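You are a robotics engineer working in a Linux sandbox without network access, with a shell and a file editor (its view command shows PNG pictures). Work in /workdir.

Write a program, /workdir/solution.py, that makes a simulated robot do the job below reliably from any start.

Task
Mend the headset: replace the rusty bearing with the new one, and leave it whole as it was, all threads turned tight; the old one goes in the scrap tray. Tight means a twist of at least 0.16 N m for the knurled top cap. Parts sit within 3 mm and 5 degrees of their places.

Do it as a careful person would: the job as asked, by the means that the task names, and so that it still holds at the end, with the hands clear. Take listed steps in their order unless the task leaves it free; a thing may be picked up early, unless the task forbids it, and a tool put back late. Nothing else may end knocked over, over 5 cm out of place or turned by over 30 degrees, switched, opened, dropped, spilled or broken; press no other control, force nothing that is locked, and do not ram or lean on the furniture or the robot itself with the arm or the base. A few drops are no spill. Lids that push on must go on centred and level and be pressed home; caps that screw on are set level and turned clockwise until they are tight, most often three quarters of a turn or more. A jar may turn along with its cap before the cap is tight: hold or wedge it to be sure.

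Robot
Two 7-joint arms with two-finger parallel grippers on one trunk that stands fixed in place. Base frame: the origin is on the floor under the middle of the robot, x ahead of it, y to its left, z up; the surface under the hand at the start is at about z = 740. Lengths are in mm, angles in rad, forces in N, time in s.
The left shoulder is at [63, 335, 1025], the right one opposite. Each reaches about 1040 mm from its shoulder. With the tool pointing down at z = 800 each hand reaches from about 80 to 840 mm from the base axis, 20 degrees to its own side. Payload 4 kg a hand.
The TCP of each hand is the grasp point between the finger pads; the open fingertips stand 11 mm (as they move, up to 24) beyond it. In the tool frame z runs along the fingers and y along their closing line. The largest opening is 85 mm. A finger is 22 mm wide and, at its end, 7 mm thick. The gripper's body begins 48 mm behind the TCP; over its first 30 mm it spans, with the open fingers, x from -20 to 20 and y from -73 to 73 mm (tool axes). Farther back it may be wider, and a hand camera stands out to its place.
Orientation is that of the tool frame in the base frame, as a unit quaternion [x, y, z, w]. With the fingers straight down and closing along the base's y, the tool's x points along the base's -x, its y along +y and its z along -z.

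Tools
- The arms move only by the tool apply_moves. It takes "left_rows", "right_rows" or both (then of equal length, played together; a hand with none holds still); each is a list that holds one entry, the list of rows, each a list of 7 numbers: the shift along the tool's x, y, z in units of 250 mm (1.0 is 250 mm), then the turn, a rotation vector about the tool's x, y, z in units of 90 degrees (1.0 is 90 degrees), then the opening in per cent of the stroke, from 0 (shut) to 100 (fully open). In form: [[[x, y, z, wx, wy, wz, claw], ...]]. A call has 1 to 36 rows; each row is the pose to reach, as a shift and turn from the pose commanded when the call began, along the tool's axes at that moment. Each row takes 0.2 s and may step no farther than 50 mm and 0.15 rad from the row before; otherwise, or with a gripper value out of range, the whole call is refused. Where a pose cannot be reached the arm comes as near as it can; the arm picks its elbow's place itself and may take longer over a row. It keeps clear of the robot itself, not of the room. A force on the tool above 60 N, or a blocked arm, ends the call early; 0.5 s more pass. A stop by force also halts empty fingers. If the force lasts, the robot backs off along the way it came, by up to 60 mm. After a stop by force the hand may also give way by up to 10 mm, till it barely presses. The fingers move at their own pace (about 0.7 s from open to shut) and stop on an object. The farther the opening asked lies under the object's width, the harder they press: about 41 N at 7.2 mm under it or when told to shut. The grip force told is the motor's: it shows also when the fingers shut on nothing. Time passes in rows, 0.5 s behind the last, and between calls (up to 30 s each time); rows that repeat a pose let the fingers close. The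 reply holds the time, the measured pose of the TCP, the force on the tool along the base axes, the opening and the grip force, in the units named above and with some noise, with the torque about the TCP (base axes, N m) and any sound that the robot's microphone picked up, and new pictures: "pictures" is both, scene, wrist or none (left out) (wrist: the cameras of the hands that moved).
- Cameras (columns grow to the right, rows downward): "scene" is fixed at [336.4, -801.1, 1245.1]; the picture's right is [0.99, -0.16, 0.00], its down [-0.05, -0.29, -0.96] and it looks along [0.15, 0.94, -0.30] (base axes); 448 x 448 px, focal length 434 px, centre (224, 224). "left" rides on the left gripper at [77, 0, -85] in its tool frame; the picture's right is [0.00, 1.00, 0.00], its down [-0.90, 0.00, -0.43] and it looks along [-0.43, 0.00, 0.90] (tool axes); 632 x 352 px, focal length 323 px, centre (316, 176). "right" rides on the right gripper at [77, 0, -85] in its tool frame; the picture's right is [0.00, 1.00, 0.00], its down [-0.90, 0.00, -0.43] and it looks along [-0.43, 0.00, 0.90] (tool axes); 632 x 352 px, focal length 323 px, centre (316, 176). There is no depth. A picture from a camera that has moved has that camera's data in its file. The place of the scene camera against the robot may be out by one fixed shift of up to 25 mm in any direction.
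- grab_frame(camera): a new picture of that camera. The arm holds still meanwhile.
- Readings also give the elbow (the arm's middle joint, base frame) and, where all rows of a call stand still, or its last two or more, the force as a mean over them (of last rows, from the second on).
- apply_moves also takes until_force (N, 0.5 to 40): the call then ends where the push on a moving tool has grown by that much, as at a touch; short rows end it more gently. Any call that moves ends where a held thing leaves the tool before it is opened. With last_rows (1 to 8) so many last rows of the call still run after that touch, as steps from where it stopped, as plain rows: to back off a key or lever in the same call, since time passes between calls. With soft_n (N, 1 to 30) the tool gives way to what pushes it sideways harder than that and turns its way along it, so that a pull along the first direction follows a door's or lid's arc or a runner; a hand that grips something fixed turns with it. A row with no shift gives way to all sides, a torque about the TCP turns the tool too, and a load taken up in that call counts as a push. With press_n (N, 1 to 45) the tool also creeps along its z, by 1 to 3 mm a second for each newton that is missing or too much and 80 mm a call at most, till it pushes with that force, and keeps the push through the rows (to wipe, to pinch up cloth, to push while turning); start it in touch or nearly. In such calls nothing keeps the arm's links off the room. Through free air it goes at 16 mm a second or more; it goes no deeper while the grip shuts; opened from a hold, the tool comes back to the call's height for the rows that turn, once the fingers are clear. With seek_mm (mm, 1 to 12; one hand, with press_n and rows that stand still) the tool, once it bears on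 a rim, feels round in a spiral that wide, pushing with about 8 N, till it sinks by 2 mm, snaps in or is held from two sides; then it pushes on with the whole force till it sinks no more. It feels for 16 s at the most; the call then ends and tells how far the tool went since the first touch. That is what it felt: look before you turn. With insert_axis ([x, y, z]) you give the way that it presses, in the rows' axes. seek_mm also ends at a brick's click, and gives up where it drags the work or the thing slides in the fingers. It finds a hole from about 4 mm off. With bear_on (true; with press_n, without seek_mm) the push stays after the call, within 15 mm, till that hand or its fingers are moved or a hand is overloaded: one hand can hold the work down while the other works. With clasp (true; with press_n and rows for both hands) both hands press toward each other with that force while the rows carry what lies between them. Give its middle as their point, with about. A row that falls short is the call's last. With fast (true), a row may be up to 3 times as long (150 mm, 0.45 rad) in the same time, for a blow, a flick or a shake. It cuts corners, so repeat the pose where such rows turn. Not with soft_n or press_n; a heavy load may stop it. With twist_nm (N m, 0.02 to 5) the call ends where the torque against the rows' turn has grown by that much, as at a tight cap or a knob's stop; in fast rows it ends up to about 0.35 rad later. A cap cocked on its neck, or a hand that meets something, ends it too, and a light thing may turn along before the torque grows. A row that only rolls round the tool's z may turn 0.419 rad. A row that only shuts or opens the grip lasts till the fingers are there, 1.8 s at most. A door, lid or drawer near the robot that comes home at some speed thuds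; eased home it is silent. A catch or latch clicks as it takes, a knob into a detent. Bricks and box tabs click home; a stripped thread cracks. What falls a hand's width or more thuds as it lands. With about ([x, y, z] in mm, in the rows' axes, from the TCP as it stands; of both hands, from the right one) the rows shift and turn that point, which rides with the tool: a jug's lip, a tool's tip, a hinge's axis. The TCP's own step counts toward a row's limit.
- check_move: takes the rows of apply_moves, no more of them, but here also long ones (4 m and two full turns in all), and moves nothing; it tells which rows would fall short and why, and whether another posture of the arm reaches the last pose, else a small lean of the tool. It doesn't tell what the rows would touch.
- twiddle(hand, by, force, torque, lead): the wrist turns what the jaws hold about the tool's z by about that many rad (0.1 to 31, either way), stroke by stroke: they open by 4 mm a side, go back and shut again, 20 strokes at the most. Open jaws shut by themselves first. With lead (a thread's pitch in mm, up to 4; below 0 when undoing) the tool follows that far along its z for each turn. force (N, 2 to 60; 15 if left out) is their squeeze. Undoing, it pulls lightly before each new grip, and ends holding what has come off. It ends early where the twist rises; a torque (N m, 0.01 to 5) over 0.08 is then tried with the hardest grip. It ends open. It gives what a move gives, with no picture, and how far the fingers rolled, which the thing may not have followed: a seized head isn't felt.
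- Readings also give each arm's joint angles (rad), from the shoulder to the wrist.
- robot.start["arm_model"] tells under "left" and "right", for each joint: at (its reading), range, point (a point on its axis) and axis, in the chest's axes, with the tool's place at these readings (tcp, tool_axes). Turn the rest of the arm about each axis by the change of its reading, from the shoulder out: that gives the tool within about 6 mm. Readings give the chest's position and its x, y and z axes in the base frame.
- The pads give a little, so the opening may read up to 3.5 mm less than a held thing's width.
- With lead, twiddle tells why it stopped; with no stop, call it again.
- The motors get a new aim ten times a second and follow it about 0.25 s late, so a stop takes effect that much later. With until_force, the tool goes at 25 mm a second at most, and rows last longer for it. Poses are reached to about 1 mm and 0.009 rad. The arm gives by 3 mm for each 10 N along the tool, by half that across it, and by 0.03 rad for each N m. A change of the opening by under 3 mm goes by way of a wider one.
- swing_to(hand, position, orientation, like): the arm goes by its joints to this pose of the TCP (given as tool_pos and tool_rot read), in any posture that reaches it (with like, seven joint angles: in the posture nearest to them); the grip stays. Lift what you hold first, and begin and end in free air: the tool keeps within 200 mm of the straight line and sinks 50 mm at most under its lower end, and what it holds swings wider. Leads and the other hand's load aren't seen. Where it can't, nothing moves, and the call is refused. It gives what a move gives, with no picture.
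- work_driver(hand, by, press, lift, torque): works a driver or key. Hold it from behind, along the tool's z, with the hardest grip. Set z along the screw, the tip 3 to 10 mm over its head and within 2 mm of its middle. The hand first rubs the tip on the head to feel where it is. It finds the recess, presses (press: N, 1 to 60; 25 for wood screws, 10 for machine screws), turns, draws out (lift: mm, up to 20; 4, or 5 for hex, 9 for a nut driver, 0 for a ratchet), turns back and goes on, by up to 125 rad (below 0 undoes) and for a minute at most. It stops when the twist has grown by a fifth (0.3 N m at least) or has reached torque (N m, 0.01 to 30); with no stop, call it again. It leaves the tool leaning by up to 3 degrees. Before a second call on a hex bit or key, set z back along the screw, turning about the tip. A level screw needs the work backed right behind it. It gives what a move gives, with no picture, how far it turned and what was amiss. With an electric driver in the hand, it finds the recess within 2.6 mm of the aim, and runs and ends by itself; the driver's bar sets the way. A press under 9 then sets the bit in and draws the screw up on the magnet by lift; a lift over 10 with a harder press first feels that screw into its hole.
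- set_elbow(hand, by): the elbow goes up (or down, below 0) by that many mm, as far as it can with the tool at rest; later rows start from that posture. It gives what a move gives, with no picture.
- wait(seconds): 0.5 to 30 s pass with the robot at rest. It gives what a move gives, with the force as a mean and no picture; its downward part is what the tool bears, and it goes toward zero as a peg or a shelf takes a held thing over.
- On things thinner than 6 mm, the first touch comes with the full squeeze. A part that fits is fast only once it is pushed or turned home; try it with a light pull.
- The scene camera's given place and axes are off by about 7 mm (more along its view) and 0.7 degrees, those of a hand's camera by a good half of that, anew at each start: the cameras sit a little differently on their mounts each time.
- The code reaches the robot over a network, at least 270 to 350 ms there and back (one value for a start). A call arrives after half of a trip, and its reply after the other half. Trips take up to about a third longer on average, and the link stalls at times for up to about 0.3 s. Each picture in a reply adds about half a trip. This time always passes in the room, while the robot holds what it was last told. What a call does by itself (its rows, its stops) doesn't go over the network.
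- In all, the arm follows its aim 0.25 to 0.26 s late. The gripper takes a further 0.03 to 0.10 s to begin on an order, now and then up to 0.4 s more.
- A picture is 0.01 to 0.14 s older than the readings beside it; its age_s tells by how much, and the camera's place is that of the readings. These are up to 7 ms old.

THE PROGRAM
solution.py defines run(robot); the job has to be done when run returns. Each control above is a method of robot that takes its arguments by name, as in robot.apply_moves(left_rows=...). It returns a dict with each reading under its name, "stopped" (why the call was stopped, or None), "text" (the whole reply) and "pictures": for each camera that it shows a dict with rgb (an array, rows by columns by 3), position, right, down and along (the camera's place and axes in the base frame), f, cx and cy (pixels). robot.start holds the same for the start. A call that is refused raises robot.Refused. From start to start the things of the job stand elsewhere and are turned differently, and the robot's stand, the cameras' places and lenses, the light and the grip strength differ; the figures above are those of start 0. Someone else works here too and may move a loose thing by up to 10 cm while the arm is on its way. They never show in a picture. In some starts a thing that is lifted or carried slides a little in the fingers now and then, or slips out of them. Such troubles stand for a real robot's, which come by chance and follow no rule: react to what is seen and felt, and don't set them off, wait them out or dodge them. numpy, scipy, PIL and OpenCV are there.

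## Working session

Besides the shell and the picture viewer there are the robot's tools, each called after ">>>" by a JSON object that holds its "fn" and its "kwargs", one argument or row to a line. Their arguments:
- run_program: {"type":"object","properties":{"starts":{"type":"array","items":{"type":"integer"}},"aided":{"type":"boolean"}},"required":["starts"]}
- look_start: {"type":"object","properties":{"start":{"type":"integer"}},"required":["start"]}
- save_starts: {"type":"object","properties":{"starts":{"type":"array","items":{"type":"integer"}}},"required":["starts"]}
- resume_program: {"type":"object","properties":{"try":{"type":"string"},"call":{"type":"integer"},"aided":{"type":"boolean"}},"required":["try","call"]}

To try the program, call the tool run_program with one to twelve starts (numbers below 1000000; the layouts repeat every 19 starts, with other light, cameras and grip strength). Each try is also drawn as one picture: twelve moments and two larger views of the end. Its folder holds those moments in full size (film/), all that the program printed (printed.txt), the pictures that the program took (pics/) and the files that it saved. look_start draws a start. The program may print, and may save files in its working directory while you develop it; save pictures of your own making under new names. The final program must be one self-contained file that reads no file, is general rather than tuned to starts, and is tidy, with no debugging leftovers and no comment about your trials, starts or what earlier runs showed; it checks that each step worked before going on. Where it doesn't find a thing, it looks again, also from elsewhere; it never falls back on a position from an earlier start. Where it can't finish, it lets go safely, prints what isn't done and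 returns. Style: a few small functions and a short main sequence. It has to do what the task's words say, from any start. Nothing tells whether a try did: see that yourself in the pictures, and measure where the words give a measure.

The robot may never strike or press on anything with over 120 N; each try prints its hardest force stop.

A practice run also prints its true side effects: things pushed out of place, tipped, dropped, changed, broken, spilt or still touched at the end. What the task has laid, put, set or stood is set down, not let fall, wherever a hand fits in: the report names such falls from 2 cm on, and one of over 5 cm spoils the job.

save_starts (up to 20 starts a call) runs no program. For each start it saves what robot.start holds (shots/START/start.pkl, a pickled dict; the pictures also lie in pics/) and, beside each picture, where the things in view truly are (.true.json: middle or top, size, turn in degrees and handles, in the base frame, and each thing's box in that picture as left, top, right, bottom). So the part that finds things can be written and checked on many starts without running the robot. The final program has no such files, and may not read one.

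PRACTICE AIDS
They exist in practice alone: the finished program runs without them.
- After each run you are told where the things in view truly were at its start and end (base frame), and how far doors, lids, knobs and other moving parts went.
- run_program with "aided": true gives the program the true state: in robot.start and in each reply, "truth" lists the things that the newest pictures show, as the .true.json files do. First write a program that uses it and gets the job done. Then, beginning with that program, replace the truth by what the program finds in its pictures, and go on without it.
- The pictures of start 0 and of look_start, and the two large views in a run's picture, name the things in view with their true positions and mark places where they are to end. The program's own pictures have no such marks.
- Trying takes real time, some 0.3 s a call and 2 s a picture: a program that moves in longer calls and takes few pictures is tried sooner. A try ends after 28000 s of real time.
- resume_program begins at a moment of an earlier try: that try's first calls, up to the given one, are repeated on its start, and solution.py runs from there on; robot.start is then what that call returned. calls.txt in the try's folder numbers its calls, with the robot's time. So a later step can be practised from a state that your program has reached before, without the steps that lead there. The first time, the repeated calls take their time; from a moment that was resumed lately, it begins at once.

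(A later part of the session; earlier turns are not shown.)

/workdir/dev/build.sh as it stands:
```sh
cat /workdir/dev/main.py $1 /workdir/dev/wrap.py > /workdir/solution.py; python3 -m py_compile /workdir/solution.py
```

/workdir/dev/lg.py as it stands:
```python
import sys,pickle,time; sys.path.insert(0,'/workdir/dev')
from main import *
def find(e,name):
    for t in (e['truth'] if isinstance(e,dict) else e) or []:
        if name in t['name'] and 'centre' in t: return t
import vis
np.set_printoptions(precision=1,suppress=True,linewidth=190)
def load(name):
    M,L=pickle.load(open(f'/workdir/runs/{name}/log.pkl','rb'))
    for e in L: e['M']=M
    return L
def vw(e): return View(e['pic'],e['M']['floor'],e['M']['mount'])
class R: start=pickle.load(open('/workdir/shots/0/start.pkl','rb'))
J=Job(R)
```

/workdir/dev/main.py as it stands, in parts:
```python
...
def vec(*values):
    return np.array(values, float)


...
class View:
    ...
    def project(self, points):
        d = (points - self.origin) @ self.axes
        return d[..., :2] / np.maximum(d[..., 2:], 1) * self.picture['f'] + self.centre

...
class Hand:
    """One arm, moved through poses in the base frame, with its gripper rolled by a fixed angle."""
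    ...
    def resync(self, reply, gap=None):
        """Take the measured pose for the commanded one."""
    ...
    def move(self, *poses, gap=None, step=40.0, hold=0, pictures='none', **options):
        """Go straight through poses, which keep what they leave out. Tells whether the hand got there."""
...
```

```bash
cd /workdir && grep -l "seek_mm\|soft_n\|press_n" runs/*/solution.py; sed -n '/> sight_cap/,/^mount/p' runs/021_start3/trace.txt | cut -c1-250 | grep -v detect; sed -n '/> tighten/,$p' runs/021_start3/trace.txt | sed 's/the force on the tool.*now lie/TOUCH/' | grep -vE "follow_kit|straddle" | cut -c1-200; grep -n "short\|joints allow" runs/021*/trace.txt runs/020*/trace.txt | cut -c1-260 | head
```

```text
 > sight_cap()
  #19 t58.4    [652.4, -93.3, 327.2] [-19.9, -0.1] F 1.1  op 60.2   PIC13
  #20 t59.9    [652.4, -91.9, 326.6] [-30.7, -0.1] F 1.0  op 60.2   PIC14
  < lug_heading(view,[650.3, -90.0, 256.0, 0.0, 0.0]) = 88.41
 mount [0.6, -0.3, 0.9, 0.3, 0.4, 0.0] floor 751.7850063468445 axis [650.3, -90.0] yaw -0.02 lugs 88.41
> bring(top cap,park)
 > feel_top(top cap)
  #21 t61.7    [651.1, -89.5, 322.5] [-19.9, -0.1] F 0.8  op 33.5   PIC15
  > follow_kit(view)
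  < follow_kit = False
  #22 t64.0   until_f=5 [649.2, -90.6, 314.0] [-19.8, 0.1] F 1.3  op 33.5 row 6 : the force on the tool changed by as much as was asked; the commanded pose now lies  
 < feel_top = 291.03
 > take_off(top cap,291.03)
  > straddle(top cap,279)
   #23 t65.4    [649.2, -90.7, 314.3] [-19.8, 0.1] F 0.9  op 50.6   
   #24 t66.4    [650.5, -89.8, 316.5] [-19.9, 0.1] F 0.7  op 50.6   
   #25 t67.9   until_f=8 [650.9, -90.0, 303.5] [-19.8, 0.1] F 0.5  op 50.6   
   #26 t69.1    [651.2, -90.3, 301.3] [-19.9, 0.1] F 1.1  op 50.6   
   #27 t70.3    [651.3, -90.6, 301.3] [-20.3, 0.1] F 1.2  op 50.6   
   #28 t71.5    [651.3, -89.3, 300.9] [-20.4, 0.1] F 2.3  op 50.6   
   #29 t72.8    [648.7, -89.1, 303.0] [-19.8, 0.1] F 0.6  op 50.6   
  > unscrew()
   #30 t136.6  twidd hand=right by=-9.4 lead=-1.0 force=30 [651.0, -89.7, 306.2] [-21.7, 0.2] F 0.8  op 53.6  ['fingers rolled: -9.407', 'strokes: 5'] 
   #31 t137.6    [651.0, -89.3, 301.5] [-20.2, 0.2] F 0.2  op 50.3   
   #32 t138.8    [649.6, -90.1, 301.1] [-19.7, -0.2] F 1.0  op 50.3   
   #33 t140.1    [650.0, -90.2, 301.7] [-20.0, 0.1] F 0.9  op 50.3   
   #34 t194.9  twidd hand=right by=-9.4 lead=-1.0 force=30 [650.8, -89.4, 304.5] [-21.6, -0.0] F 0.7  op 53.7  ['fingers rolled: -9.407', 'strokes: 4'] 
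   #35 t195.9    [650.8, -90.5, 302.1] [-19.8, -0.1] F 0.5  op 50.6   
   #36 t197.1    [650.2, -89.7, 300.8] [-19.9, -0.1] F 0.7  op 50.6   
   #37 t198.4    [650.0, -88.8, 301.4] [-19.9, -0.1] F 1.0  op 50.6   
   #38 t199.6    [650.3, -91.3, 300.6] [-19.9, 0.0] F 0.9  op 50.6   
   #39 t200.9    [650.2, -91.6, 302.1] [-20.1, 0.1] F 0.9  op 50.6   
   #40 t237.7  twidd hand=right by=-9.4 lead=-1.0 force=30 [650.7, -90.1, 308.7] [0.1, -0.2] F 1.0  op 35.5 it has come off its thread and is still held ['fingers rolled: -6.632', 'strokes: 3'] 
  < unscrew = True
  #41 t239.4   until_f=20 [651.0, -89.0, 325.0] [0.1, -0.3] F 1.2  op 35.5   
 < take_off = True
 > park(top cap)
  > set_down(top cap,[545.3, -220.5],14)
   #42 t244.0    [545.5, -224.0, 60.7] [-19.6, -0.1] F 1.2  op 35.5   PIC16
   > check_hold(top cap)
     held [0.6, -0.9, 22.6] tilt 0.23
   #43 t247.5   until_f=3 [545.6, -220.1, 35.6] [-20.1, -0.1] F 1.2  op 35.5 row 11 : the force on the tool changed by as much as was asked; the commanded pose now lie  
   #44 t248.9    [545.7, -220.1, 35.6] [-20.1, -0.1] F 0.2  op 48.4   
   #45 t250.3    [542.9, -219.3, 84.3] [-20.0, -0.2] F 0.5  op 48.4   PIC17
   > confirm(top cap,view)
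   < confirm = True
     pose [544.0, -220.7, 14.0, 0.0, 0.0] flipped False TRUE [545.0, -220.0] z3..26 yaw -94.0 tilt 0
  < set_down = True
 < park = True
> bring(clamp,park)
 > feel_top(clamp)
  #46 t255.8    [651.2, -91.3, 324.1] [-89.7, 0.2] F 1.3  op 33.3   PIC18
  > follow_kit(view)
  < follow_kit = False
  #47 t258.8   until_f=5 [651.1, -90.5, 300.9] [-89.7, 0.2] F 0.7  op 33.3 row 9 : the force on the tool changed by as much as was asked; the commanded pose now lies  
  < lug_heading(view,[650.3, -90.0, 255.9, 0.0, 0.0]) = 91.07
 < feel_top = 277.93
 > take_off(clamp,277.93)
  > straddle(clamp,254)
   #48 t260.2    [650.6, -89.2, 302.2] [-90.2, 0.2] F 0.5  op 52.6   
   #49 t261.3    [650.3, -90.3, 303.4] [-88.9, -0.1] F 1.2  op 52.6   
   #50 t263.4   until_f=8 [650.9, -91.5, 278.1] [-88.9, -0.1] F 0.6  op 52.6   
   #51 t264.6    [650.0, -90.3, 276.6] [-88.9, -0.1] F 0.6  op 52.6   
  #52 t266.6    [651.2, -90.2, 277.1] [-88.9, -0.1] F 0.9  op 37.8   
  #53 t269.5   until_f=20 [650.5, -89.7, 325.1] [-88.9, -0.1] F 1.2  op 37.8   
 < take_off = True
 > park(clamp)
  > set_down(clamp,[500.2, -300.0],0)
   #54 t274.7    [498.7, -300.8, 35.9] [-91.6, -0.1] F 0.8  op 37.8   
   #55 t276.8   until_f=3 [500.3, -301.1, 22.7] [-91.6, -0.2] F 1.3  op 37.8 row 6 : the force on the tool changed by as much as was asked; the commanded pose now lies  
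   #56 t278.4    [499.9, -300.2, 23.0] [-91.6, -0.2] F 0.7  op 50.7   
   #57 t279.9    [500.5, -301.8, 72.6] [-91.6, -0.2] F 0.8  op 50.7   PIC19
   > confirm(clamp,view)
    < lug_heading(view,[499.2, -301.3, 0.0, 0.0, 0.0]) = 86.92
   < confirm = True
     pose [499.2, -301.3, 0.0, 0.0, 0.0] flipped False TRUE [500.0, -294.0] z0..22 yaw -93.0 tilt 0
  < set_down = True
 < park = True
> bring(orange spacer,park)
 > feel_top(orange spacer)
  #58 t285.9    [650.9, -90.4, 324.8] [-20.0, -0.0] F 0.7  op 32.8   PIC20
  > follow_kit(view)
  < follow_kit = False
  #59 t290.0   until_f=5 [651.0, -89.5, 278.8] [-20.0, 0.0] F 1.1  op 32.8 row 15 : the force on the tool changed by as much as was asked; the commanded pose now lie  
 < feel_top = 255.83
 > take_off(orange spacer,255.83)
  > straddle(orange spacer,246.40)
   #60 t291.5    [650.3, -89.8, 280.4] [-20.0, -0.0] F 0.8  op 49.9   
   #61 t292.6    [650.5, -90.2, 280.5] [-20.0, 0.3] F 0.5  op 49.9   
   #62 t294.2   until_f=8 [650.2, -91.2, 267.8] [-20.0, 0.2] F 0.5  op 49.9   
   #63 t295.5    [649.9, -90.2, 269.2] [-20.0, 0.2] F 0.6  op 49.9   
  #64 t297.1    [650.3, -89.0, 269.6] [-19.9, -0.1] F 2.9  op 35.6   
  #65 t300.3   until_f=20 [649.7, -90.1, 324.9] [-20.0, -0.2] F 0.8  op 35.6   
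 < take_off = True
 > park(orange spacer)
  > set_down(orange spacer,[470.4, 30.0],0)
   #66 t304.9    [468.9, 31.0, 38.6] [-20.0, 0.1] F 0.5  op 35.6   
   #67 t307.1   until_f=3 [470.6, 28.7, 24.0] [-20.0, 0.1] F 0.8  op 35.6 row 7 : the force on the tool changed by as much as was asked; the commanded pose now lies  
   #68 t308.6    [469.9, 29.9, 23.9] [-20.0, 0.1] F 0.3  op 47.7   
   #69 t310.0    [471.2, 29.4, 76.3] [-20.0, 0.1] F 2.0  op 47.7   PIC21
   > confirm(orange spacer,view)
   < confirm = True
     pose [471.3, 28.1, 0.0, 0.0, 0.0] flipped False TRUE [472.0, 29.0] z0..10 yaw -87.0 tilt 0
  < set_down = True
 < park = True
> bring(gold spacer,park)
 > feel_top(gold spacer)
  #70 t315.9    [649.8, -87.0, 326.9] [-20.0, -0.2] F 1.1  op 32.4   PIC22
  > follow_kit(view)
  < follow_kit = False
  #71 t320.5   until_f=5 [650.5, -90.1, 269.1] [-20.0, -0.2] F 1.0  op 32.7 row 17 : the force on the tool changed by as much as was asked; the commanded pose now lie  
 < feel_top = 246.13
 > take_off(gold spacer,246.13)
  > straddle(gold spacer,236.40)
   #72 t321.9    [650.5, -90.1, 271.3] [-20.0, -0.1] F 1.5  op 49.6   
   #73 t323.0    [650.6, -90.2, 271.2] [-20.0, -0.1] F 1.0  op 49.6   
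   #74 t324.5   until_f=8 [650.8, -89.6, 259.0] [-20.0, 0.2] F 0.8  op 49.6   
  #75 t325.9    [651.1, -89.7, 259.3] [-20.0, 0.2] F 1.4  op 35.7   
  #76 t329.5   until_f=20 [650.1, -90.4, 324.6] [-19.9, -0.2] F 0.8  op 35.7   
 < take_off = True
 > park(gold spacer)
  > set_down(gold spacer,[535.4, 30.0],0)
   #77 t334.0    [535.1, 26.8, 40.8] [-19.9, 0.0] F 0.7  op 35.0   
   #78 t336.2   until_f=3 [534.6, 31.1, 23.1] [-19.8, 0.0] F 1.6  op 35.0 row 7 : the force on the tool changed by as much as was asked; the commanded pose now lies  
   #79 t337.6    [535.6, 30.5, 22.3] [-19.8, 0.0] F 1.0  op 48.3   
   #80 t339.1    [535.2, 33.0, 74.1] [-19.8, -0.3] F 1.0  op 48.3   PIC23
   > confirm(gold spacer,view)
   < confirm = True
     pose [534.8, 30.9, 0.0, 0.0, 0.0] flipped False TRUE [535.0, 32.0] z0..10 yaw -76.0 tilt 0
  < set_down = True
 < park = True
> bring(dust cover,park)
 > feel_top(dust cover)
  #81 t343.7    [647.2, -86.9, 322.3] [-19.7, 0.2] F 0.5  op 33.2   PIC24
  > follow_kit(view)
  < follow_kit = False
  #82 t348.8   until_f=5 [650.7, -91.2, 259.0] [-20.1, -0.1] F 0.6  op 33.2 row 19 : the force on the tool changed by as much as was asked; the commanded pose now lie  
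 < feel_top = 236.03
 > take_off(dust cover,236.03)
  > straddle(dust cover,220)
   #83 t350.2    [650.9, -91.5, 260.9] [-20.2, -0.1] F 0.8  op 58.2   
   #84 t351.3    [650.8, -89.3, 261.1] [-20.1, 0.2] F 0.8  op 58.2   
   #85 t353.0   until_f=8 [651.0, -89.9, 241.5] [-19.9, 0.1] F 0.4  op 58.2   
  #86 t354.7    [651.0, -89.9, 241.3] [-19.9, 0.1] F 0.6  op 45.4   
  #87 t358.9   until_f=20 [649.4, -89.1, 325.3] [-19.9, 0.1] F 1.2  op 44.3   
 < take_off = True
 > park(dust cover)
  > set_down(dust cover,[534.8, 30.9, 0.0, 0.0, 0.0],6)
   #88 t363.4    [536.6, 31.1, 37.6] [-19.9, -0.1] F 0.5  op 44.3   PIC25
   > check_hold(dust cover)
     held [0.4, -1.5, 16.5] tilt 0.00
   #89 t366.1   until_f=3 [535.8, 32.8, 22.3] [-19.9, -0.1] F 1.1  op 44.3 row 7 : the force on the tool changed by as much as was asked; the commanded pose now lies  
   #90 t367.6    [536.3, 31.8, 22.4] [-19.9, -0.1] F 0.7  op 56.6   
   #91 t369.0    [534.4, 33.0, 74.0] [-19.9, 0.0] F 1.0  op 56.6   PIC26
   > confirm(dust cover,view)
   < confirm = True
     pose [535.9, 31.3, 6.0, 0.0, 0.0] flipped False TRUE [536.0, 33.0] z6..17 yaw -79.0 tilt 0
  < set_down = True
 < park = True
> bring(compression ring,park)
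 > feel_top(compression ring)
  #92 t373.8    [650.1, -90.8, 322.4] [-19.9, -0.0] F 1.0  op 32.9   PIC27
  > follow_kit(view)
  < follow_kit = False
  #93 t379.1   until_f=5 [650.8, -89.0, 251.9] [-19.9, -0.2] F 0.7  op 32.9 row 21 : the force on the tool changed by as much as was asked; the commanded pose now lie  
 < feel_top = 228.93
 > take_off(compression ring,228.93)
  > straddle(compression ring,224.40)
   #94 t380.6    [650.9, -88.8, 254.0] [-19.9, -0.2] F 1.1  op 49.4   
   #95 t381.7    [651.2, -88.9, 255.1] [-20.4, 0.3] F 1.0  op 49.4   
   #96 t382.9   until_f=8 [649.3, -89.7, 248.1] [-19.9, 0.3] F 0.4  op 49.4   
   #97 t384.2    [649.8, -90.7, 247.0] [-19.9, 0.2] F 0.9  op 49.4   
  #98 t385.7    [650.8, -89.5, 247.4] [-19.9, -0.2] F 0.4  op 35.6   
  #99 t389.9   until_f=20 [649.7, -90.3, 326.1] [-20.1, -0.1] F 0.4  op 35.6   
 < take_off = True
 > park(compression ring)
  > set_down(compression ring,[470.4, 95.0],0)
   #100 t394.6    [469.7, 95.3, 38.9] [-20.0, -0.1] F 0.7  op 35.6   
   #101 t396.8   until_f=3 [471.7, 95.1, 23.3] [-20.1, -0.1] F 1.1  op 35.6 row 7 : the force on the tool changed by as much as was asked; the commanded pose now lies  
   #102 t398.4    [471.4, 96.0, 23.2] [-20.1, -0.1] F 0.7  op 47.6   
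   #103 t399.8    [474.5, 93.7, 74.2] [-20.1, -0.1] F 0.6  op 47.6   PIC28
   > confirm(compression ring,view)
   < confirm = True
     pose [471.3, 94.4, 0.0, 0.0, 0.0] flipped False TRUE [472.0, 95.0] z0..5 yaw -90.0 tilt 0
  < set_down = True
 < park = True
> bring(rusty bearing,scrap)
 > feel_top(rusty bearing)
  #104 t404.7    [649.5, -90.3, 323.8] [-20.1, -0.1] F 0.3  op 32.8   PIC29
  > follow_kit(view)
  < follow_kit = False
  #105 t410.3   until_f=5 [650.0, -90.6, 247.2] [-19.7, 0.0] F 1.3  op 32.8 row 22 : the force on the tool changed by as much as was asked; the commanded pose now lie  
 < feel_top = 224.23
 > take_off(rusty bearing,224.23)
  > straddle(rusty bearing,219.40)
   #106 t411.7    [650.6, -89.2, 248.8] [-19.7, -0.0] F 1.0  op 54.7   
   #107 t412.7    [650.0, -91.1, 248.9] [-20.2, -0.0] F 0.9  op 54.7   
   #108 t414.0   until_f=8 [651.0, -90.3, 241.6] [-20.2, -0.0] F 0.4  op 54.7   
  #109 t415.4    [651.9, -90.4, 243.0] [-20.2, 0.1] F 3.2  op 40.5   
  #110 t419.7   until_f=20 [650.8, -90.0, 326.0] [-20.1, 0.3] F 0.4  op 40.5   
 < take_off = True
 > scrap(rusty bearing)
  #111 t425.2    [514.5, 202.2, 189.5] [-20.0, 0.2] F 0.9  op 40.5   PIC30
  > look_for(scrap tray,spot_tray)
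  < look_for = [482.0, 250.2]
  > set_down(rusty bearing,[482.0, 250.2],4)
   #112 t427.7    [483.9, 250.6, 44.7] [-20.0, -0.2] F 0.8  op 29.8   
  < set_down = False
 < scrap = False
 > feel_top(rusty bearing)
  #113 t433.5    [650.8, -89.1, 325.9] [-20.1, 0.1] F 1.3  op 32.9   PIC31
  > follow_kit(view)
  < follow_kit = False
  #114 t439.6   until_f=5 [649.8, -88.9, 242.3] [-20.0, 0.1] F 0.5  op 32.9 row 23 : the force on the tool changed by as much as was asked; the commanded pose now lie  
 < feel_top = 219.33
 #115 t441.1    [649.8, -89.2, 241.2] [-20.1, 0.0] F 0.8  op 54.8   
 #116 t442.9    [648.8, -87.9, 324.4] [-20.1, 0.0] F 0.1  op 54.8   
 > pick_up(rusty bearing)
  > locate(rusty bearing)
   #117 t446.2    [450.4, -93.5, 210.0] [-19.5, 0.0] F 1.2  op 85.2   PIC32
   > guess(rusty bearing,view,())
   > guess(rusty bearing,view,())
   #118 t448.7    [460.4, -279.8, 211.5] [-19.9, 0.1] F 0.9  op 85.2   PIC33
   > guess(rusty bearing,view,())
   > guess(rusty bearing,view,())
   #119 t452.5    [458.4, 138.9, 209.1] [-19.9, 0.1] F 0.8  op 85.2   PIC34
   > guess(rusty bearing,view,())
   < guess = [484.8, 255.6, 0.0, 0.0, 0.0]
   > examine(rusty bearing,[484.8, 255.6, 0.0, 0.0, 0.0])
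    > grasp_for(rusty bearing)
    < grasp_for = [484.8, 255.6, 22.4, -20.0, 0.0]
    #120 t455.2    [482.0, 246.3, 145.0] [-20.0, -0.2] F 1.4  op 60.6   PIC35
    #121 t456.9    [484.9, 258.3, 77.7] [-20.0, -0.0] F 0.9  op 60.6   PIC36
   < examine = True
     pose [482.7, 254.3, 4.0, 0.0, 0.0] flipped False TRUE [484.0, 255.0] z4..11 yaw -90.0 tilt 0
  > grasp_for(rusty bearing)
  < grasp_for = [482.7, 254.3, 26.4, -20.0, 0.0]
  #122 t466.3    [483.2, 256.4, 44.6] [-20.0, -0.0] F 0.5  op 54.1   
  #123 t467.9   until_f=8 [483.2, 253.6, 25.9] [-20.0, -0.0] F 1.3  op 54.1   
  #124 t469.8    [483.3, 253.8, 26.3] [-20.0, 0.0] F 0.9  op 40.4   
 < pick_up = True
 > scrap(rusty bearing)
  #125 t471.9    [492.9, 246.5, 120.2] [-19.7, -0.3] F 0.5  op 40.4   PIC37
  > look_for(scrap tray,spot_tray)
  < look_for = [482.8, 248.2]
  > set_down(rusty bearing,[482.8, 248.2],4)
   #126 t474.0    [483.0, 246.6, 40.5] [-20.1, 0.1] F 0.5  op 40.4   
   #127 t476.4   until_f=3 [483.5, 247.8, 26.5] [-20.1, 0.1] F 1.0  op 40.4 row 8 : the force on the tool changed by as much as was asked; the commanded pose now lies  
   #128 t477.9    [483.5, 247.9, 26.4] [-20.1, 0.1] F 1.4  op 52.4   
   #129 t479.3    [483.5, 247.7, 77.3] [-20.2, 0.1] F 1.0  op 52.4   PIC38
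   > confirm(rusty bearing,view)
   < confirm = True
     pose [482.8, 246.9, 4.0, 0.0, 0.0] flipped False TRUE [484.0, 248.0] z4..11 yaw -89.0 tilt 0
  < set_down = True
  #130 t482.0    [496.5, 240.6, 132.3] [-19.7, -0.0] F 0.6  op 52.4   PIC39
  > look_for(scrap tray,spot_tray)
  < look_for = [482.8, 248.4]
 < scrap = True
> bring(new bearing,put_on)
 > pick_up(new bearing)
  > locate(new bearing)
   > grasp_for(new bearing)
   < grasp_for = [465.6, -220.3, 27.4, -20.0, 0.0]
   #131 t486.6    [462.4, -217.0, 78.8] [-20.0, 0.1] F 0.5  op 54.7   PIC40
   > confirm(new bearing,view)
   < confirm = True
     pose [465.5, -220.2, 10.0, 0.0, 0.0] flipped False TRUE [466.0, -220.0] z10..17 yaw -90.0 tilt 0
  > grasp_for(new bearing)
  < grasp_for = [465.5, -220.2, 27.4, -20.0, 0.0]
  #132 t488.0    [467.8, -220.7, 47.6] [-20.0, 0.2] F 1.1  op 54.7   
< truncated lines 271-519 >
...0.4  op 37.8   PIC67
   > check_hold(clamp)
    < lug_heading(view,[651.4, -90.1, 288.6, -0.1, 0.0]) = 88.48
     held [4.0, -0.7, 19.9] tilt 0.00
   #239 t746.5   until_f=4 [651.4, -93.5, 300.6] [-91.4, 0.0] F 0.6  op 37.8 row 6 : the force on the tool changed by as much as was asked; the commanded pose now lies  
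   #240 t747.7    [652.0, -93.3, 308.6] [-91.3, -0.2] F 0.5  op 37.8   PIC68
   > check_hold(clamp)
    < lug_heading(view,[651.2, -89.4, 288.9, 0.0, -0.0]) = 88.44
     held [4.0, -0.9, 19.9] tilt 0.00
   #241 t749.9   until_f=4 [650.4, -95.9, 300.8] [-91.5, 0.0] F 0.7  op 37.8 row 4 : the force on the tool changed by as much as was asked; the commanded pose now lies  
   #242 t751.1    [650.7, -95.2, 308.5] [-91.5, -0.2] F 0.5  op 37.8   PIC69
   > check_hold(clamp)
    < lug_heading(view,[650.0, -91.3, 288.8, 0.0, -0.0]) = 88.64
     held [4.0, -0.7, 19.9] tilt 0.00
   #243 t753.4   until_f=4 [651.7, -94.7, 300.6] [-91.9, 0.4] F 0.7  op 37.8 row 5 : the force on the tool changed by as much as was asked; the commanded pose now lies  
   #244 t754.7    [651.9, -94.7, 308.0] [-91.8, 0.4] F 0.4  op 37.8   PIC70
   > check_hold(clamp)
    < lug_heading(view,[651.1, -90.7, 288.3, 0.4, -0.0]) = 87.84
     held [3.9, -0.9, 19.9] tilt 0.00
   #245 t757.1   until_f=4 [650.2, -93.6, 300.3] [-91.5, 0.2] F 0.5  op 37.8 row 6 : the force on the tool changed by as much as was asked; the commanded pose now lies  
   #246 t758.4    [649.0, -92.5, 308.4] [-91.5, -0.1] F 0.7  op 37.8   PIC71
   > check_hold(clamp)
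    < lug_heading(view,[648.2, -88.9, 288.7, 0.2, -0.0]) = 88.58
     held [3.6, -0.8, 19.9] tilt 0.00
   #247 t761.4   until_f=4 [650.8, -90.8, 289.8] [-91.5, 0.1] F 2.7  op 37.8   
   #248 t762.7    [651.1, -90.5, 295.3] [-91.3, 0.2] F 4.4  op 37.8   PIC72
   > check_hold(clamp)
    < lug_heading(view,[650.4, -86.5, 275.6, 0.0, 0.0]) = 88.55
     held [3.9, -0.8, 19.9] tilt 0.00
   #249 t764.6   until_f=4 [650.8, -90.6, 295.8] [-91.5, 0.2] F 2.1  op 37.8 row 3 : the force on the tool changed by as much as was asked; the commanded pose now lies  
   #250 t765.8    [651.0, -90.7, 303.3] [-91.5, -0.0] F 0.5  op 37.8   PIC73
   > check_hold(clamp)
    < lug_heading(view,[649.7, -90.6, 280.4, 0.2, -0.0]) = 87.90
     held [0.1, -1.2, 23.1] tilt 0.00
  < enter = False
  #251 t768.1   until_f=20 [650.8, -90.7, 325.5] [-91.5, 0.3] F 0.4  op 37.8   
  > park(clamp)
   > set_down(clamp,[500.2, -300.0],0)
    #252 t773.0    [500.3, -303.6, 36.0] [-91.1, 0.0] F 1.8  op 37.8   
    #253 t775.1   until_f=3 [501.8, -300.0, 25.4] [-91.1, 0.0] F 0.7  op 37.8 row 6 : the force on the tool changed by as much as was asked; the commanded pose now lies  
    #254 t776.8    [501.1, -300.3, 25.5] [-91.1, 0.0] F 0.4  op 50.7   
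    #255 t778.2    [502.3, -299.7, 75.2] [-91.1, 0.0] F 1.2  op 50.7   PIC74
    > confirm(clamp,view)
     < lug_heading(view,[500.4, -300.2, 0.0, 0.0, 0.0]) = 87.83
    < confirm = True
      pose [500.4, -300.2, 0.0, 0.0, 0.0] flipped False TRUE [502.0, -293.0] z0..22 yaw -92.0 tilt 0
   < set_down = True
  < park = True
 < put_on = False
 > pick_up(clamp)
  > locate(clamp)
   > grasp_for(clamp)
   < grasp_for = [500.4, -300.2, 22.6, -92.2, 0.0]
   #256 t780.3    [500.7, -299.6, 72.3] [-91.9, 0.0] F 0.3  op 52.7   PIC75
   > confirm(clamp,view)
    < lug_heading(view,[500.6, -300.1, 0.0, 0.0, 0.0]) = 87.77
   < confirm = True
     pose [500.6, -300.1, 0.0, 0.0, 0.0] flipped False TRUE [502.0, -293.0] z0..22 yaw -92.0 tilt 0
  > grasp_for(clamp)
  < grasp_for = [500.6, -300.1, 22.6, -92.2, 0.0]
  #257 t781.7    [501.2, -300.1, 55.7] [-91.9, -0.0] F 0.9  op 52.7   
  #258 t783.9   until_f=8 [501.1, -298.7, 22.2] [-91.9, -0.0] F 0.7  op 52.7   
  #259 t785.2    [500.2, -299.2, 24.1] [-92.4, 0.0] F 1.2  op 52.7   
  #260 t786.4    [499.8, -299.2, 23.1] [-92.4, -0.0] F 1.7  op 52.7   
  #261 t787.7    [501.7, -300.0, 23.1] [-92.4, 0.0] F 0.7  op 52.7   
  #262 t789.0    [500.2, -299.4, 21.9] [-91.9, 0.0] F 1.1  op 52.7   
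  #263 t790.4    [500.3, -299.0, 22.8] [-91.9, 0.0] F 2.4  op 37.6   
 < pick_up = True
 > put_on(clamp)
  #264 t795.5    [647.0, -91.3, 325.1] [-91.8, 0.1] F 0.9  op 37.6   PIC76
  > check_hold(clamp)
   < lug_heading(view,[646.3, -92.0, 302.3, 0.0, 0.0]) = 88.82
    held [-0.7, -0.8, 23.0] tilt 0.00
  > enter(clamp,276)
   #265 t799.2   until_f=4 [650.6, -89.6, 291.5] [-91.8, -0.2] F 0.7  op 37.6   
  < enter = True
  #266 t800.9   until_f=9 [651.1, -89.7, 278.6] [-91.9, -0.1] F 4.4  op 37.6   
  #267 t802.2    [652.0, -89.2, 275.5] [-91.9, -0.1] F 0.7  op 53.1   
  #268 t803.6    [651.8, -88.0, 324.0] [-91.9, 0.2] F 0.7  op 53.1   
  > feel_top(clamp)
   #269 t804.9    [651.2, -89.9, 324.3] [-90.2, 0.0] F 0.2  op 32.9   PIC77
   > follow_kit(view)
   < follow_kit = False
   #270 t807.9   until_f=5 [650.4, -90.0, 300.9] [-90.1, 0.1] F 0.4  op 32.9 row 9 : the force on the tool changed by as much as was asked; the commanded pose now lies  
   < lug_heading(view,[650.3, -90.0, 255.9, 0.0, 0.0]) = 88.28
  < feel_top = 277.93
 < put_on = True
> bring(top cap,put_on)
 > pick_up(top cap)
  > locate(top cap)
   > grasp_for(top cap)
   < grasp_for = [544.0, -220.7, 34.0, -20.0, 0.0]
   #271 t813.5    [543.6, -221.3, 82.8] [-20.0, -0.0] F 1.2  op 50.3   PIC78
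   > confirm(top cap,view)
   < confirm = True
     pose [544.5, -221.0, 14.0, 0.0, 0.0] flipped False TRUE [545.0, -220.0] z3..26 yaw -94.0 tilt 0
  > grasp_for(top cap)
  < grasp_for = [544.5, -221.0, 34.0, -20.0, 0.0]
  #272 t814.9    [543.4, -220.9, 59.7] [-19.9, -0.0] F 0.7  op 50.3   
  #273 t816.8   until_f=8 [543.6, -221.2, 33.4] [-20.0, 0.1] F 0.7  op 50.3   
  #274 t818.1    [544.7, -220.7, 33.6] [-20.0, 0.1] F 0.6  op 50.3   
  #275 t819.5    [545.1, -221.1, 34.1] [-20.0, 0.4] F 0.7  op 35.7   
 < pick_up = True
 > put_on(top cap)
  #276 t824.0    [646.2, -90.8, 322.2] [-19.9, -0.1] F 1.3  op 35.7   PIC79
  > check_hold(top cap)
    held [1.4, -0.8, 20.3] tilt 0.00
  > enter(top cap,286)
   #277 t826.9   until_f=4 [651.7, -90.6, 306.0] [-19.9, -0.1] F 2.0  op 35.7   
   #278 t828.2    [651.8, -90.4, 309.8] [-19.9, -0.1] F 0.4  op 35.7   PIC80
   > check_hold(top cap)
     held [1.3, -1.3, 20.3] tilt 0.00
   #279 t830.7   until_f=4 [651.1, -89.4, 302.3] [-20.0, 0.3] F 0.5  op 35.7 row 6 : the force on the tool changed by as much as was asked; the commanded pose now lies  
  < enter = True
  #280 t832.3   until_f=4 [651.0, -89.4, 302.2] [-19.9, -0.2] F 1.4  op 35.7 row 4 : the force on the tool changed by as much as was asked; the commanded pose now lies  
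  #281 t834.0    [652.0, -89.1, 302.3] [-19.9, -0.1] F 1.0  op 50.0   
  #282 t835.3    [650.5, -89.5, 324.5] [-19.8, -0.1] F 1.0  op 50.0   
  > feel_top(top cap)
   #283 t836.6    [650.5, -90.8, 324.4] [-20.4, -0.1] F 0.2  op 33.0   PIC81
   > follow_kit(view)
   < follow_kit = False
   #284 t838.9   until_f=5 [650.2, -89.2, 317.0] [-20.3, -0.5] F 2.6  op 33.5 row 5 : the force on the tool changed by as much as was asked; the commanded pose now lies  
  < feel_top = 294.03
 < put_on = True
> tighten()
 > feel_top(top cap)
  #285 t840.1    [650.3, -90.0, 324.8] [-19.9, 0.5] F 1.0  op 33.1   PIC82
  > follow_kit(view)
  < follow_kit = False
  #286 t842.3   until_f=5 [649.5, -91.4, 317.7] [-20.0, -0.2] F 2.1  op 33.1 row 5 : the force on the tool changed by as much as was asked; the commanded pose now lies  
 < feel_top = 294.73
 > straddle(top cap,283.73)
  #287 t843.8    [649.6, -91.1, 319.0] [-20.0, -0.2] F 1.2  op 50.3   
  #288 t844.9    [650.3, -90.8, 320.6] [-19.6, 0.2] F 0.7  op 50.3   
  #289 t846.3   until_f=8 [651.3, -89.7, 306.7] [-20.0, 0.5] F 0.4  op 50.3   
  #290 t847.6    [651.0, -89.7, 306.5] [-20.1, -0.2] F 0.9  op 50.3   
 #291 t884.4  twidd hand=right by=9.4 lead=1.0 force=20 torque=0.24800000000000003 [650.7, -89.5, 304.7] [-198.5, -0.1] F 0.1  op 52.1  ['fingers rolled: 9.407', 'strokes: 4'] 
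 #292 t885.8    [650.7, -89.3, 304.7] [-198.5, -0.0] F 0.5  op 50.5   
 #293 t887.0    [651.4, -89.8, 324.0] [-198.5, -0.1] F 1.1  op 50.5   
 > feel_top(top cap)
  #294 t891.4    [650.2, -91.6, 323.8] [-64.3, 0.0] F 0.7  op 33.6   
  #295 t893.6    [650.4, -89.2, 325.3] [-20.0, 0.0] F 0.8  op 33.6   PIC83
  > follow_kit(view)
  < follow_kit = False
  #296 t895.8   until_f=5 [650.0, -89.8, 315.9] [-20.0, 0.1] F 1.2  op 33.6 row 5 : the force on the tool changed by as much as was asked; the commanded pose now lies  
 < feel_top = 292.93
 > straddle(top cap,281.93)
  #297 t897.2    [650.4, -90.3, 316.9] [-20.1, 0.0] F 0.9  op 50.4   
  #298 t898.2    [650.9, -90.3, 320.5] [-19.7, -0.1] F 2.6  op 50.4   
  #299 t899.7   until_f=8 [649.7, -89.5, 304.5] [-19.7, 0.1] F 0.5  op 50.4   
 #300 t936.8  twidd hand=right by=9.4 lead=1.0 force=20 torque=0.24800000000000003 [650.7, -89.4, 304.0] [-199.0, -0.4] F 0.6  op 53.1  ['fingers rolled: 9.407', 'strokes: 4'] 
 #301 t938.2    [650.7, -89.4, 304.0] [-199.0, -0.4] F 0.8  op 50.2   
 #302 t939.8    [650.1, -89.4, 323.8] [-199.0, -0.3] F 0.6  op 50.2   
 > feel_top(top cap)
  #303 t944.3    [650.9, -90.9, 324.5] [-64.5, -0.1] F 1.5  op 33.4   
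  #304 t946.6    [651.0, -88.7, 325.1] [-20.1, -0.2] F 1.0  op 33.4   PIC84
  > follow_kit(view)
  < follow_kit = False
  #305 t949.0   until_f=5 [651.1, -89.8, 314.5] [-19.9, -0.3] F 0.6  op 33.4 row 5 : the force on the tool changed by as much as was asked; the commanded pose now lies  
 < feel_top = 291.53
 > straddle(top cap,281)
  #306 t950.4    [651.5, -89.9, 315.8] [-19.9, -0.0] F 0.4  op 50.4   
  #307 t951.4    [650.0, -89.2, 317.5] [-19.9, -0.0] F 0.5  op 50.4   
  #308 t952.9   until_f=8 [649.7, -90.8, 303.5] [-19.9, -0.0] F 1.0  op 50.4   
  #309 t954.1    [649.8, -89.4, 303.6] [-19.9, -0.0] F 1.1  op 50.4   
 #310 t985.8  twidd hand=right by=9.4 lead=1.0 force=20 torque=0.24800000000000003 [651.2, -89.1, 302.7] [-153.6, -0.3] F 1.4  op 52.6 the twist at the wrist rose to the torque asked for ['fingers rolled: 6.353', 'strokes: 4'] 
 #311 t987.2    [651.2, -89.2, 302.6] [-153.5, -0.3] F 0.4  op 50.2   
 #312 t988.5    [650.2, -88.6, 325.1] [-153.7, -0.2] F 0.4  op 50.2   
 > feel_top(top cap)
  #313 t993.2    [650.8, -90.6, 325.7] [-20.1, 0.0] F 1.4  op 33.3   PIC85
  > follow_kit(view)
  < follow_kit = False
  #314 t995.6   until_f=5 [650.6, -90.1, 313.6] [-20.2, 0.1] F 1.5  op 33.3 row 6 : the force on the tool changed by as much as was asked; the commanded pose now lies  
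 < feel_top = 290.63
 > straddle(top cap,280)
  #315 t997.1    [650.8, -89.9, 315.4] [-20.2, -0.1] F 0.4  op 49.5   
  #316 t998.2    [650.1, -90.0, 315.8] [-19.7, 0.0] F 0.4  op 49.5   
  #317 t999.7   until_f=8 [650.3, -88.9, 302.2] [-19.8, -0.0] F 1.3  op 49.5   
  #318 t1001.0    [649.7, -90.3, 302.8] [-19.8, -0.0] F 1.0  op 49.5   
 > is_tight()
  #319 t1002.4    [650.1, -89.2, 303.0] [-20.2, 0.0] F 2.4  op 35.9   
  #320 t1003.5   twist_n=0.2 [650.1, -89.2, 303.0] [-21.2, -0.1] F 1.6 Tz -0.26 op 35.6 row 2 : the torque grew by the amount asked; the commanded pose is now the measured one  
 < is_tight = True
 #321 t1005.0    [650.1, -89.2, 303.0] [-20.7, -0.1] F 0.7  op 50.8   
 #322 t1006.2    [648.9, -87.7, 324.5] [-21.2, -0.1] F 1.5  op 50.8   
> withdraw()
 #323 t1007.7    [649.3, -88.5, 324.0] [-21.2, -0.1] F 0.7  op 60.2   
 #324 t1008.7    [649.2, -88.3, 329.6] [-21.2, -0.1] F 0.9  op 60.2   
> tighten()
 > feel_top(top cap)
  #285 t840.1    [650.3, -90.0, 324.8] [-19.9, 0.5] F 1.0  op 33.1   PIC82
  #286 t842.3   until_f=5 [649.5, -91.4, 317.7] [-20.0, -0.2] F 2.1  op 33.1 row 5 : TOUCHs  
 < feel_top = 294.73
  #287 t843.8    [649.6, -91.1, 319.0] [-20.0, -0.2] F 1.2  op 50.3   
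  #288 t844.9    [650.3, -90.8, 320.6] [-19.6, 0.2] F 0.7  op 50.3   
  #289 t846.3   until_f=8 [651.3, -89.7, 306.7] [-20.0, 0.5] F 0.4  op 50.3   
  #290 t847.6    [651.0, -89.7, 306.5] [-20.1, -0.2] F 0.9  op 50.3   
 #291 t884.4  twidd hand=right by=9.4 lead=1.0 force=20 torque=0.24800000000000003 [650.7, -89.5, 304.7] [-198.5, -0.1] F 0.1  op 52.1  ['fingers rolled: 9.407', 'strokes: 4'] 
 #292 t885.8    [650.7, -89.3, 304.7] [-198.5, -0.0] F 0.5  op 50.5   
 #293 t887.0    [651.4, -89.8, 324.0] [-198.5, -0.1] F 1.1  op 50.5   
 > feel_top(top cap)
  #294 t891.4    [650.2, -91.6, 323.8] [-64.3, 0.0] F 0.7  op 33.6   
  #295 t893.6    [650.4, -89.2, 325.3] [-20.0, 0.0] F 0.8  op 33.6   PIC83
  #296 t895.8   until_f=5 [650.0, -89.8, 315.9] [-20.0, 0.1] F 1.2  op 33.6 row 5 : TOUCHs  
 < feel_top = 292.93
  #297 t897.2    [650.4, -90.3, 316.9] [-20.1, 0.0] F 0.9  op 50.4   
  #298 t898.2    [650.9, -90.3, 320.5] [-19.7, -0.1] F 2.6  op 50.4   
  #299 t899.7   until_f=8 [649.7, -89.5, 304.5] [-19.7, 0.1] F 0.5  op 50.4   
 #300 t936.8  twidd hand=right by=9.4 lead=1.0 force=20 torque=0.24800000000000003 [650.7, -89.4, 304.0] [-199.0, -0.4] F 0.6  op 53.1  ['fingers rolled: 9.407', 'strokes: 4'] 
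 #301 t938.2    [650.7, -89.4, 304.0] [-199.0, -0.4] F 0.8  op 50.2   
 #302 t939.8    [650.1, -89.4, 323.8] [-199.0, -0.3] F 0.6  op 50.2   
 > feel_top(top cap)
  #303 t944.3    [650.9, -90.9, 324.5] [-64.5, -0.1] F 1.5  op 33.4   
  #304 t946.6    [651.0, -88.7, 325.1] [-20.1, -0.2] F 1.0  op 33.4   PIC84
  #305 t949.0   until_f=5 [651.1, -89.8, 314.5] [-19.9, -0.3] F 0.6  op 33.4 row 5 : TOUCHs  
 < feel_top = 291.53
  #306 t950.4    [651.5, -89.9, 315.8] [-19.9, -0.0] F 0.4  op 50.4   
  #307 t951.4    [650.0, -89.2, 317.5] [-19.9, -0.0] F 0.5  op 50.4   
  #308 t952.9   until_f=8 [649.7, -90.8, 303.5] [-19.9, -0.0] F 1.0  op 50.4   
  #309 t954.1    [649.8, -89.4, 303.6] [-19.9, -0.0] F 1.1  op 50.4   
 #310 t985.8  twidd hand=right by=9.4 lead=1.0 force=20 torque=0.24800000000000003 [651.2, -89.1, 302.7] [-153.6, -0.3] F 1.4  op 52.6 the twist at the wrist rose to the torque asked for ['fingers rol
 #311 t987.2    [651.2, -89.2, 302.6] [-153.5, -0.3] F 0.4  op 50.2   
 #312 t988.5    [650.2, -88.6, 325.1] [-153.7, -0.2] F 0.4  op 50.2   
 > feel_top(top cap)
  #313 t993.2    [650.8, -90.6, 325.7] [-20.1, 0.0] F 1.4  op 33.3   PIC85
  #314 t995.6   until_f=5 [650.6, -90.1, 313.6] [-20.2, 0.1] F 1.5  op 33.3 row 6 : TOUCHs  
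 < feel_top = 290.63
  #315 t997.1    [650.8, -89.9, 315.4] [-20.2, -0.1] F 0.4  op 49.5   
  #316 t998.2    [650.1, -90.0, 315.8] [-19.7, 0.0] F 0.4  op 49.5   
  #317 t999.7   until_f=8 [650.3, -88.9, 302.2] [-19.8, -0.0] F 1.3  op 49.5   
  #318 t1001.0    [649.7, -90.3, 302.8] [-19.8, -0.0] F 1.0  op 49.5   
 > is_tight()
  #319 t1002.4    [650.1, -89.2, 303.0] [-20.2, 0.0] F 2.4  op 35.9   
  #320 t1003.5   twist_n=0.2 [650.1, -89.2, 303.0] [-21.2, -0.1] F 1.6 Tz -0.26 op 35.6 row 2 : the torque grew by the amount asked; the commanded pose is now the measured one  
 < is_tight = True
 #321 t1005.0    [650.1, -89.2, 303.0] [-20.7, -0.1] F 0.7  op 50.8   
 #322 t1006.2    [648.9, -87.7, 324.5] [-21.2, -0.1] F 1.5  op 50.8   
> withdraw()
 #323 t1007.7    [649.3, -88.5, 324.0] [-21.2, -0.1] F 0.7  op 60.2   
 #324 t1008.7    [649.2, -88.3, 329.6] [-21.2, -0.1] F 0.9  op 60.2   
```

```bash
cd /workdir && cat > dev/pc.py <<'E'


def run(robot):
    h = Hand(robot, 'right'); h.floor = 752; h.resync(robot.start, 60)
    print(robot.start['right_joint angles'], robot.start['right_elbow'])
    for yaw in (-90, -20, -90):
        t0 = h.reply['t']
        ok = h.move(vec(650.3, -90, 325, yaw, 0), hold=1)
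        print(ok, h.reply['t'] - t0, h.goal.round(1), h.reply['right_joint angles'], h.reply['right_elbow'])
        print([l for l in h.reply['text'].split('\n') if not l.startswith(('left_', 'right_', 'chest'))])
    print([(j['range']) for j in robot.start['arm_model']['right']['joints']] if 'arm_model' in robot.start else list(robot.start))
E
sh dev/build.sh dev/pc.py; sed -n 1,22p runs/021_start3/trace.txt | grep "#" | cut -c1-90
```

```text
 #1 t3.7 L   [433.0, 590.5, 449.3] [-249.9, 0.3] F 1.0  op 85.3   
  #2 t6.2    [449.1, -63.9, 429.1] [0.0, 0.1] F 0.6  op 85.2   PIC0
  #3 t10.3    [549.3, -219.4, 110.5] [-19.9, -0.1] F 0.9  op 85.2   
  #4 t11.9    [549.1, -222.0, 110.2] [-20.0, -0.2] F 0.3  op 85.2   PIC1
  #5 t13.8    [594.3, -236.8, 165.2] [-20.0, -0.0] F 1.4  op 85.2   PIC2
  #6 t15.9    [489.7, -260.7, 126.1] [-20.0, -0.1] F 0.7  op 85.2   PIC3
  #7 t18.2    [567.7, -190.4, 84.2] [-19.9, -0.0] F 0.7  op 85.2   PIC4
  #8 t20.1    [550.1, -222.7, 64.5] [-20.0, -0.1] F 0.5  op 85.2   PIC5
```

>>> {"fn": "resume_program", "kwargs": {
  "try": "021_start3",
  "call": 19
}}

```text
start 3: the program ran to its end; ended at 66 s after 3 calls; force stops 0; side effects: none; picture: runs/022_start3/film.png
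truly, at the start (base frame, mm): new bearing middle [466.0, -220.0, 765.0], turned -90.0 degrees; black dust cover middle [651.0, -89.0, 982.0], turned -90.0 degrees; gold steerer spacer middle [651.0, -89.0, 993.0], turned -90.0 degrees; orange steerer spacer middle [651.0, -89.0, 1003.0], turned -90.0 degrees; teal collar clamp middle [651.0, -83.0, 1019.0], turned -90.0 degrees; knurled top cap middle [651.0, -89.0, 1031.0], turned -90.0 degrees; rusty bearing middle [651.0, -89.0, 972.0], turned -90.0 degrees; scrap tray top [481.0, 250.0, 756.0], turned 90.0 degrees; purple scooter frame middle [651.0, 213.0, 890.0], turned -90.0 degrees
truly, at the end (base frame, mm): new bearing middle [466.0, -220.0, 765.0], turned -90.0 degrees; black dust cover middle [651.0, -89.0, 982.0], turned -90.0 degrees; gold steerer spacer middle [651.0, -89.0, 993.0], turned -90.0 degrees; orange steerer spacer middle [651.0, -89.0, 1003.0], turned -90.0 degrees; teal collar clamp middle [651.0, -83.0, 1019.0], turned -90.0 degrees; knurled top cap middle [651.0, -89.0, 1031.0], turned -90.0 degrees; rusty bearing middle [651.0, -89.0, 972.0], turned -90.0 degrees; scrap tray top [481.0, 250.0, 756.0], turned 90.0 degrees; purple scooter frame middle [651.0, 213.0, 890.0], turned -90.0 degrees; headset kit board middle [566.0, 80.0, 800.0], turned -90.0 degrees; headset leaflet middle [967.0, 33.0, 873.0], turned -98.0 degrees
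[0.38, 1.021, 0.038, 0.073, -0.038, 2.049, 2.417] [395.9, -202.4, 1243.6]
True 3.1999999999999957 [650.3 -90.  325.  -90.    0. ] [0.393, 0.986, 0.08, 0.162, -0.073, 1.993, 1.194] [389.0, -199.0, 1258.1]
['t: 59.9', "right joints allow a turn about the tool's z of: [4.189, -1.745]"]
True 3.0 [650.3 -90.  325.  -20.    0. ] [0.382, 0.969, -0.003, 0.204, 0.0, 1.969, 2.405] [386.2, -205.8, 1262.1]
['t: 62.9', "right joints allow a turn about the tool's z of: [5.411, -0.524]"]
True 3.1000000000000014 [650.3 -90.  325.  -90.    0. ] [0.391, 0.979, 0.07, 0.176, -0.061, 1.988, 1.196] [384.7, -201.3, 1260.1]
['t: 66.0', "right joints allow a turn about the tool's z of: [4.189, -1.745]"]
Traceback (most recent call last):
  File "solution.py", line 989, in run
    try: _run(spy)
         ~~~~^^^^^
  File "solution.py", line 922, in run
    print([(j['range']) for j in robot.start['arm_model']['right']['joints']] if 'arm_model' in robot.start else list(robot.start))
                                 ~~~~~~~~~~~~~~~~~~~~~~~~~~~~~~~~~^^^^^^^^^^
KeyError: 'joints'

t 66.0 retries:
```

```bash
cd /workdir && sed -n 16,23p runs/021_start3/calls.txt; grep -E "^ *#(16|17|18|19|20|21) " runs/021_start3/trace.txt | cut -c1-100; cat > dev/u4.py <<'E'
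from lg import *
import json
S=R.start['arm_model']['right']; print(S.keys() if isinstance(S,dict) else type(S)); print(json.dumps(S)[:1500])
for s in range(19):
    T=json.load(open([f for f in __import__('glob').glob(f'/workdir/shots/{s}/pics/*scene.true.json')][0]))
    T=T if isinstance(T,list) else T.get('things',T)
    c=[t for t in T if 'top cap' in t['name']]
    print(s,c[0]['centre'][:2] if c else None,end='; ')
E
python3 dev/u4.py
```

```text
16 45.1 s apply_moves
17 49.5 s apply_moves
18 51.1 s apply_moves
19 58.4 s apply_moves
20 59.9 s apply_moves
21 61.7 s apply_moves
22 64.0 s apply_moves
23 65.4 s apply_moves
  #16 t45.1    [452.8, -96.2, 209.8] [-19.9, -0.1] F 1.7  op 85.1   PIC10
   #17 t49.5    [469.1, -226.0, 143.5] [-19.9, 0.0] F 0.8  op 60.2   PIC11
   #18 t51.1    [469.3, -222.7, 77.7] [-19.9, -0.1] F 0.2  op 60.2   PIC12
  #19 t58.4    [652.4, -93.3, 327.2] [-19.9, -0.1] F 1.1  op 60.2   PIC13
  #20 t59.9    [652.4, -91.9, 326.6] [-30.7, -0.1] F 1.0  op 60.2   PIC14
  #21 t61.7    [651.1, -89.5, 322.5] [-19.9, -0.1] F 0.8  op 33.5   PIC15
dict_keys(['at', 'range', 'point', 'axis', 'slides', 'tcp', 'tool_axes'])
{"at": [0.31573, 0.03124, -0.22148, 1.40848, 0.00698, 1.70274, 2.60543], "range": [[-3.05433, 3.05433], [-2.19911, 2.19911], [-3.05433, 3.05433], [0.03491, 2.53073], [-3.05433, 3.05433], [-2.04204, 2.04204], [-3.05433, 3.05433]], "point": [[60.0, -330.0, -128.4], [61.7, -335.1, 0.0], [69.9, -339.1, 210.3], [72.9, -331.6, 420.6], [247.2, -220.6, 448.1], [337.4, -166.8, 462.0], [337.3, -166.6, 294.5]], "axis": [[0.0, 0.0, 1.0], [-0.3105, 0.9506, 0.0], [-0.0296, -0.0097, -0.9995], [-0.5117, 0.8592, 0.0068], [-0.8522, -0.5065, -0.1315], [-0.5109, 0.8596, 0.0], [0.0001, 0.0, 1.0]], "slides": [false, false, false, false, false, false, false], "tcp":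 [337.3, -166.6, 152.5], "tool_axes": [[-1.0, 0.0, 0.0001], [0.0, 1.0, 0.0], [-0.0001, 0.0, -1.0]]}
0 [601.0, -90.0]; 1 [551.0, -139.0]; 2 [551.0, -89.0]; 3 [651.0, -89.0]; 4 [601.0, -40.0]; 5 [651.0, -139.0]; 6 [501.0, -40.0]; 7 [651.0, -90.0]; 8 [501.0, -40.0]; 9 [501.0, -40.0]; 10 [501.0, 10.0]; 11 [501.0, -40.0]; 12 [651.0, -90.0]; 13 [601.0, -90.0]; 14 [601.0, -40.0]; 15 [551.0, -189.0]; 16 [501.0, 10.0]; 17 [651.0, -90.0]; 18 [601.0, -89.0]; 
```

```bash
cd /workdir && cat > dev/u5.py <<'E'
from lg import *
ims=[]
L=load('021_start0'); M=L[0]['M']; ax=M['axis']
S=pickle.load(open('shots/4/start.pkl','rb'))
def ov(v,ax,scale):
    im=cv2.resize(np.ascontiguousarray(v.picture['rgb'][...,::-1]),None,fx=scale,fy=scale,interpolation=cv2.INTER_CUBIC)
    def line(a,b,c):
        p=v.project(np.array([a,b],float)+(*ax,0))*scale
        cv2.line(im,tuple(p[0].astype(int)),tuple(p[1].astype(int)),c,1)
    for x in (-54,):
        for z in (0,50,95): line((x,100,z),(x,560,z),(0,255,0))
        for y in (100,150,200,300,400,500): line((x,y,0),(x,y,95),(0,255,255))
    for y in (0,50,100): line((-20,y,0),(-20,y,220),(255,255,0))
    for z in (0,50,100,150,200): line((-20,-30,z),(-20,130,z),(255,255,0))
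    for s in (-30,30): line((s,-30,10),(s,30,10),(0,0,255)); line((-30,s,10),(30,s,10),(0,0,255))
    return im
a=ov(vw(L[37]),ax,2); b=ov(vw(L[32]),ax,2)
cv2.imwrite('view/a.png',np.vstack([a[:520],b[:520]]))
E
python3 dev/u5.py
```

```text
(no output)
```

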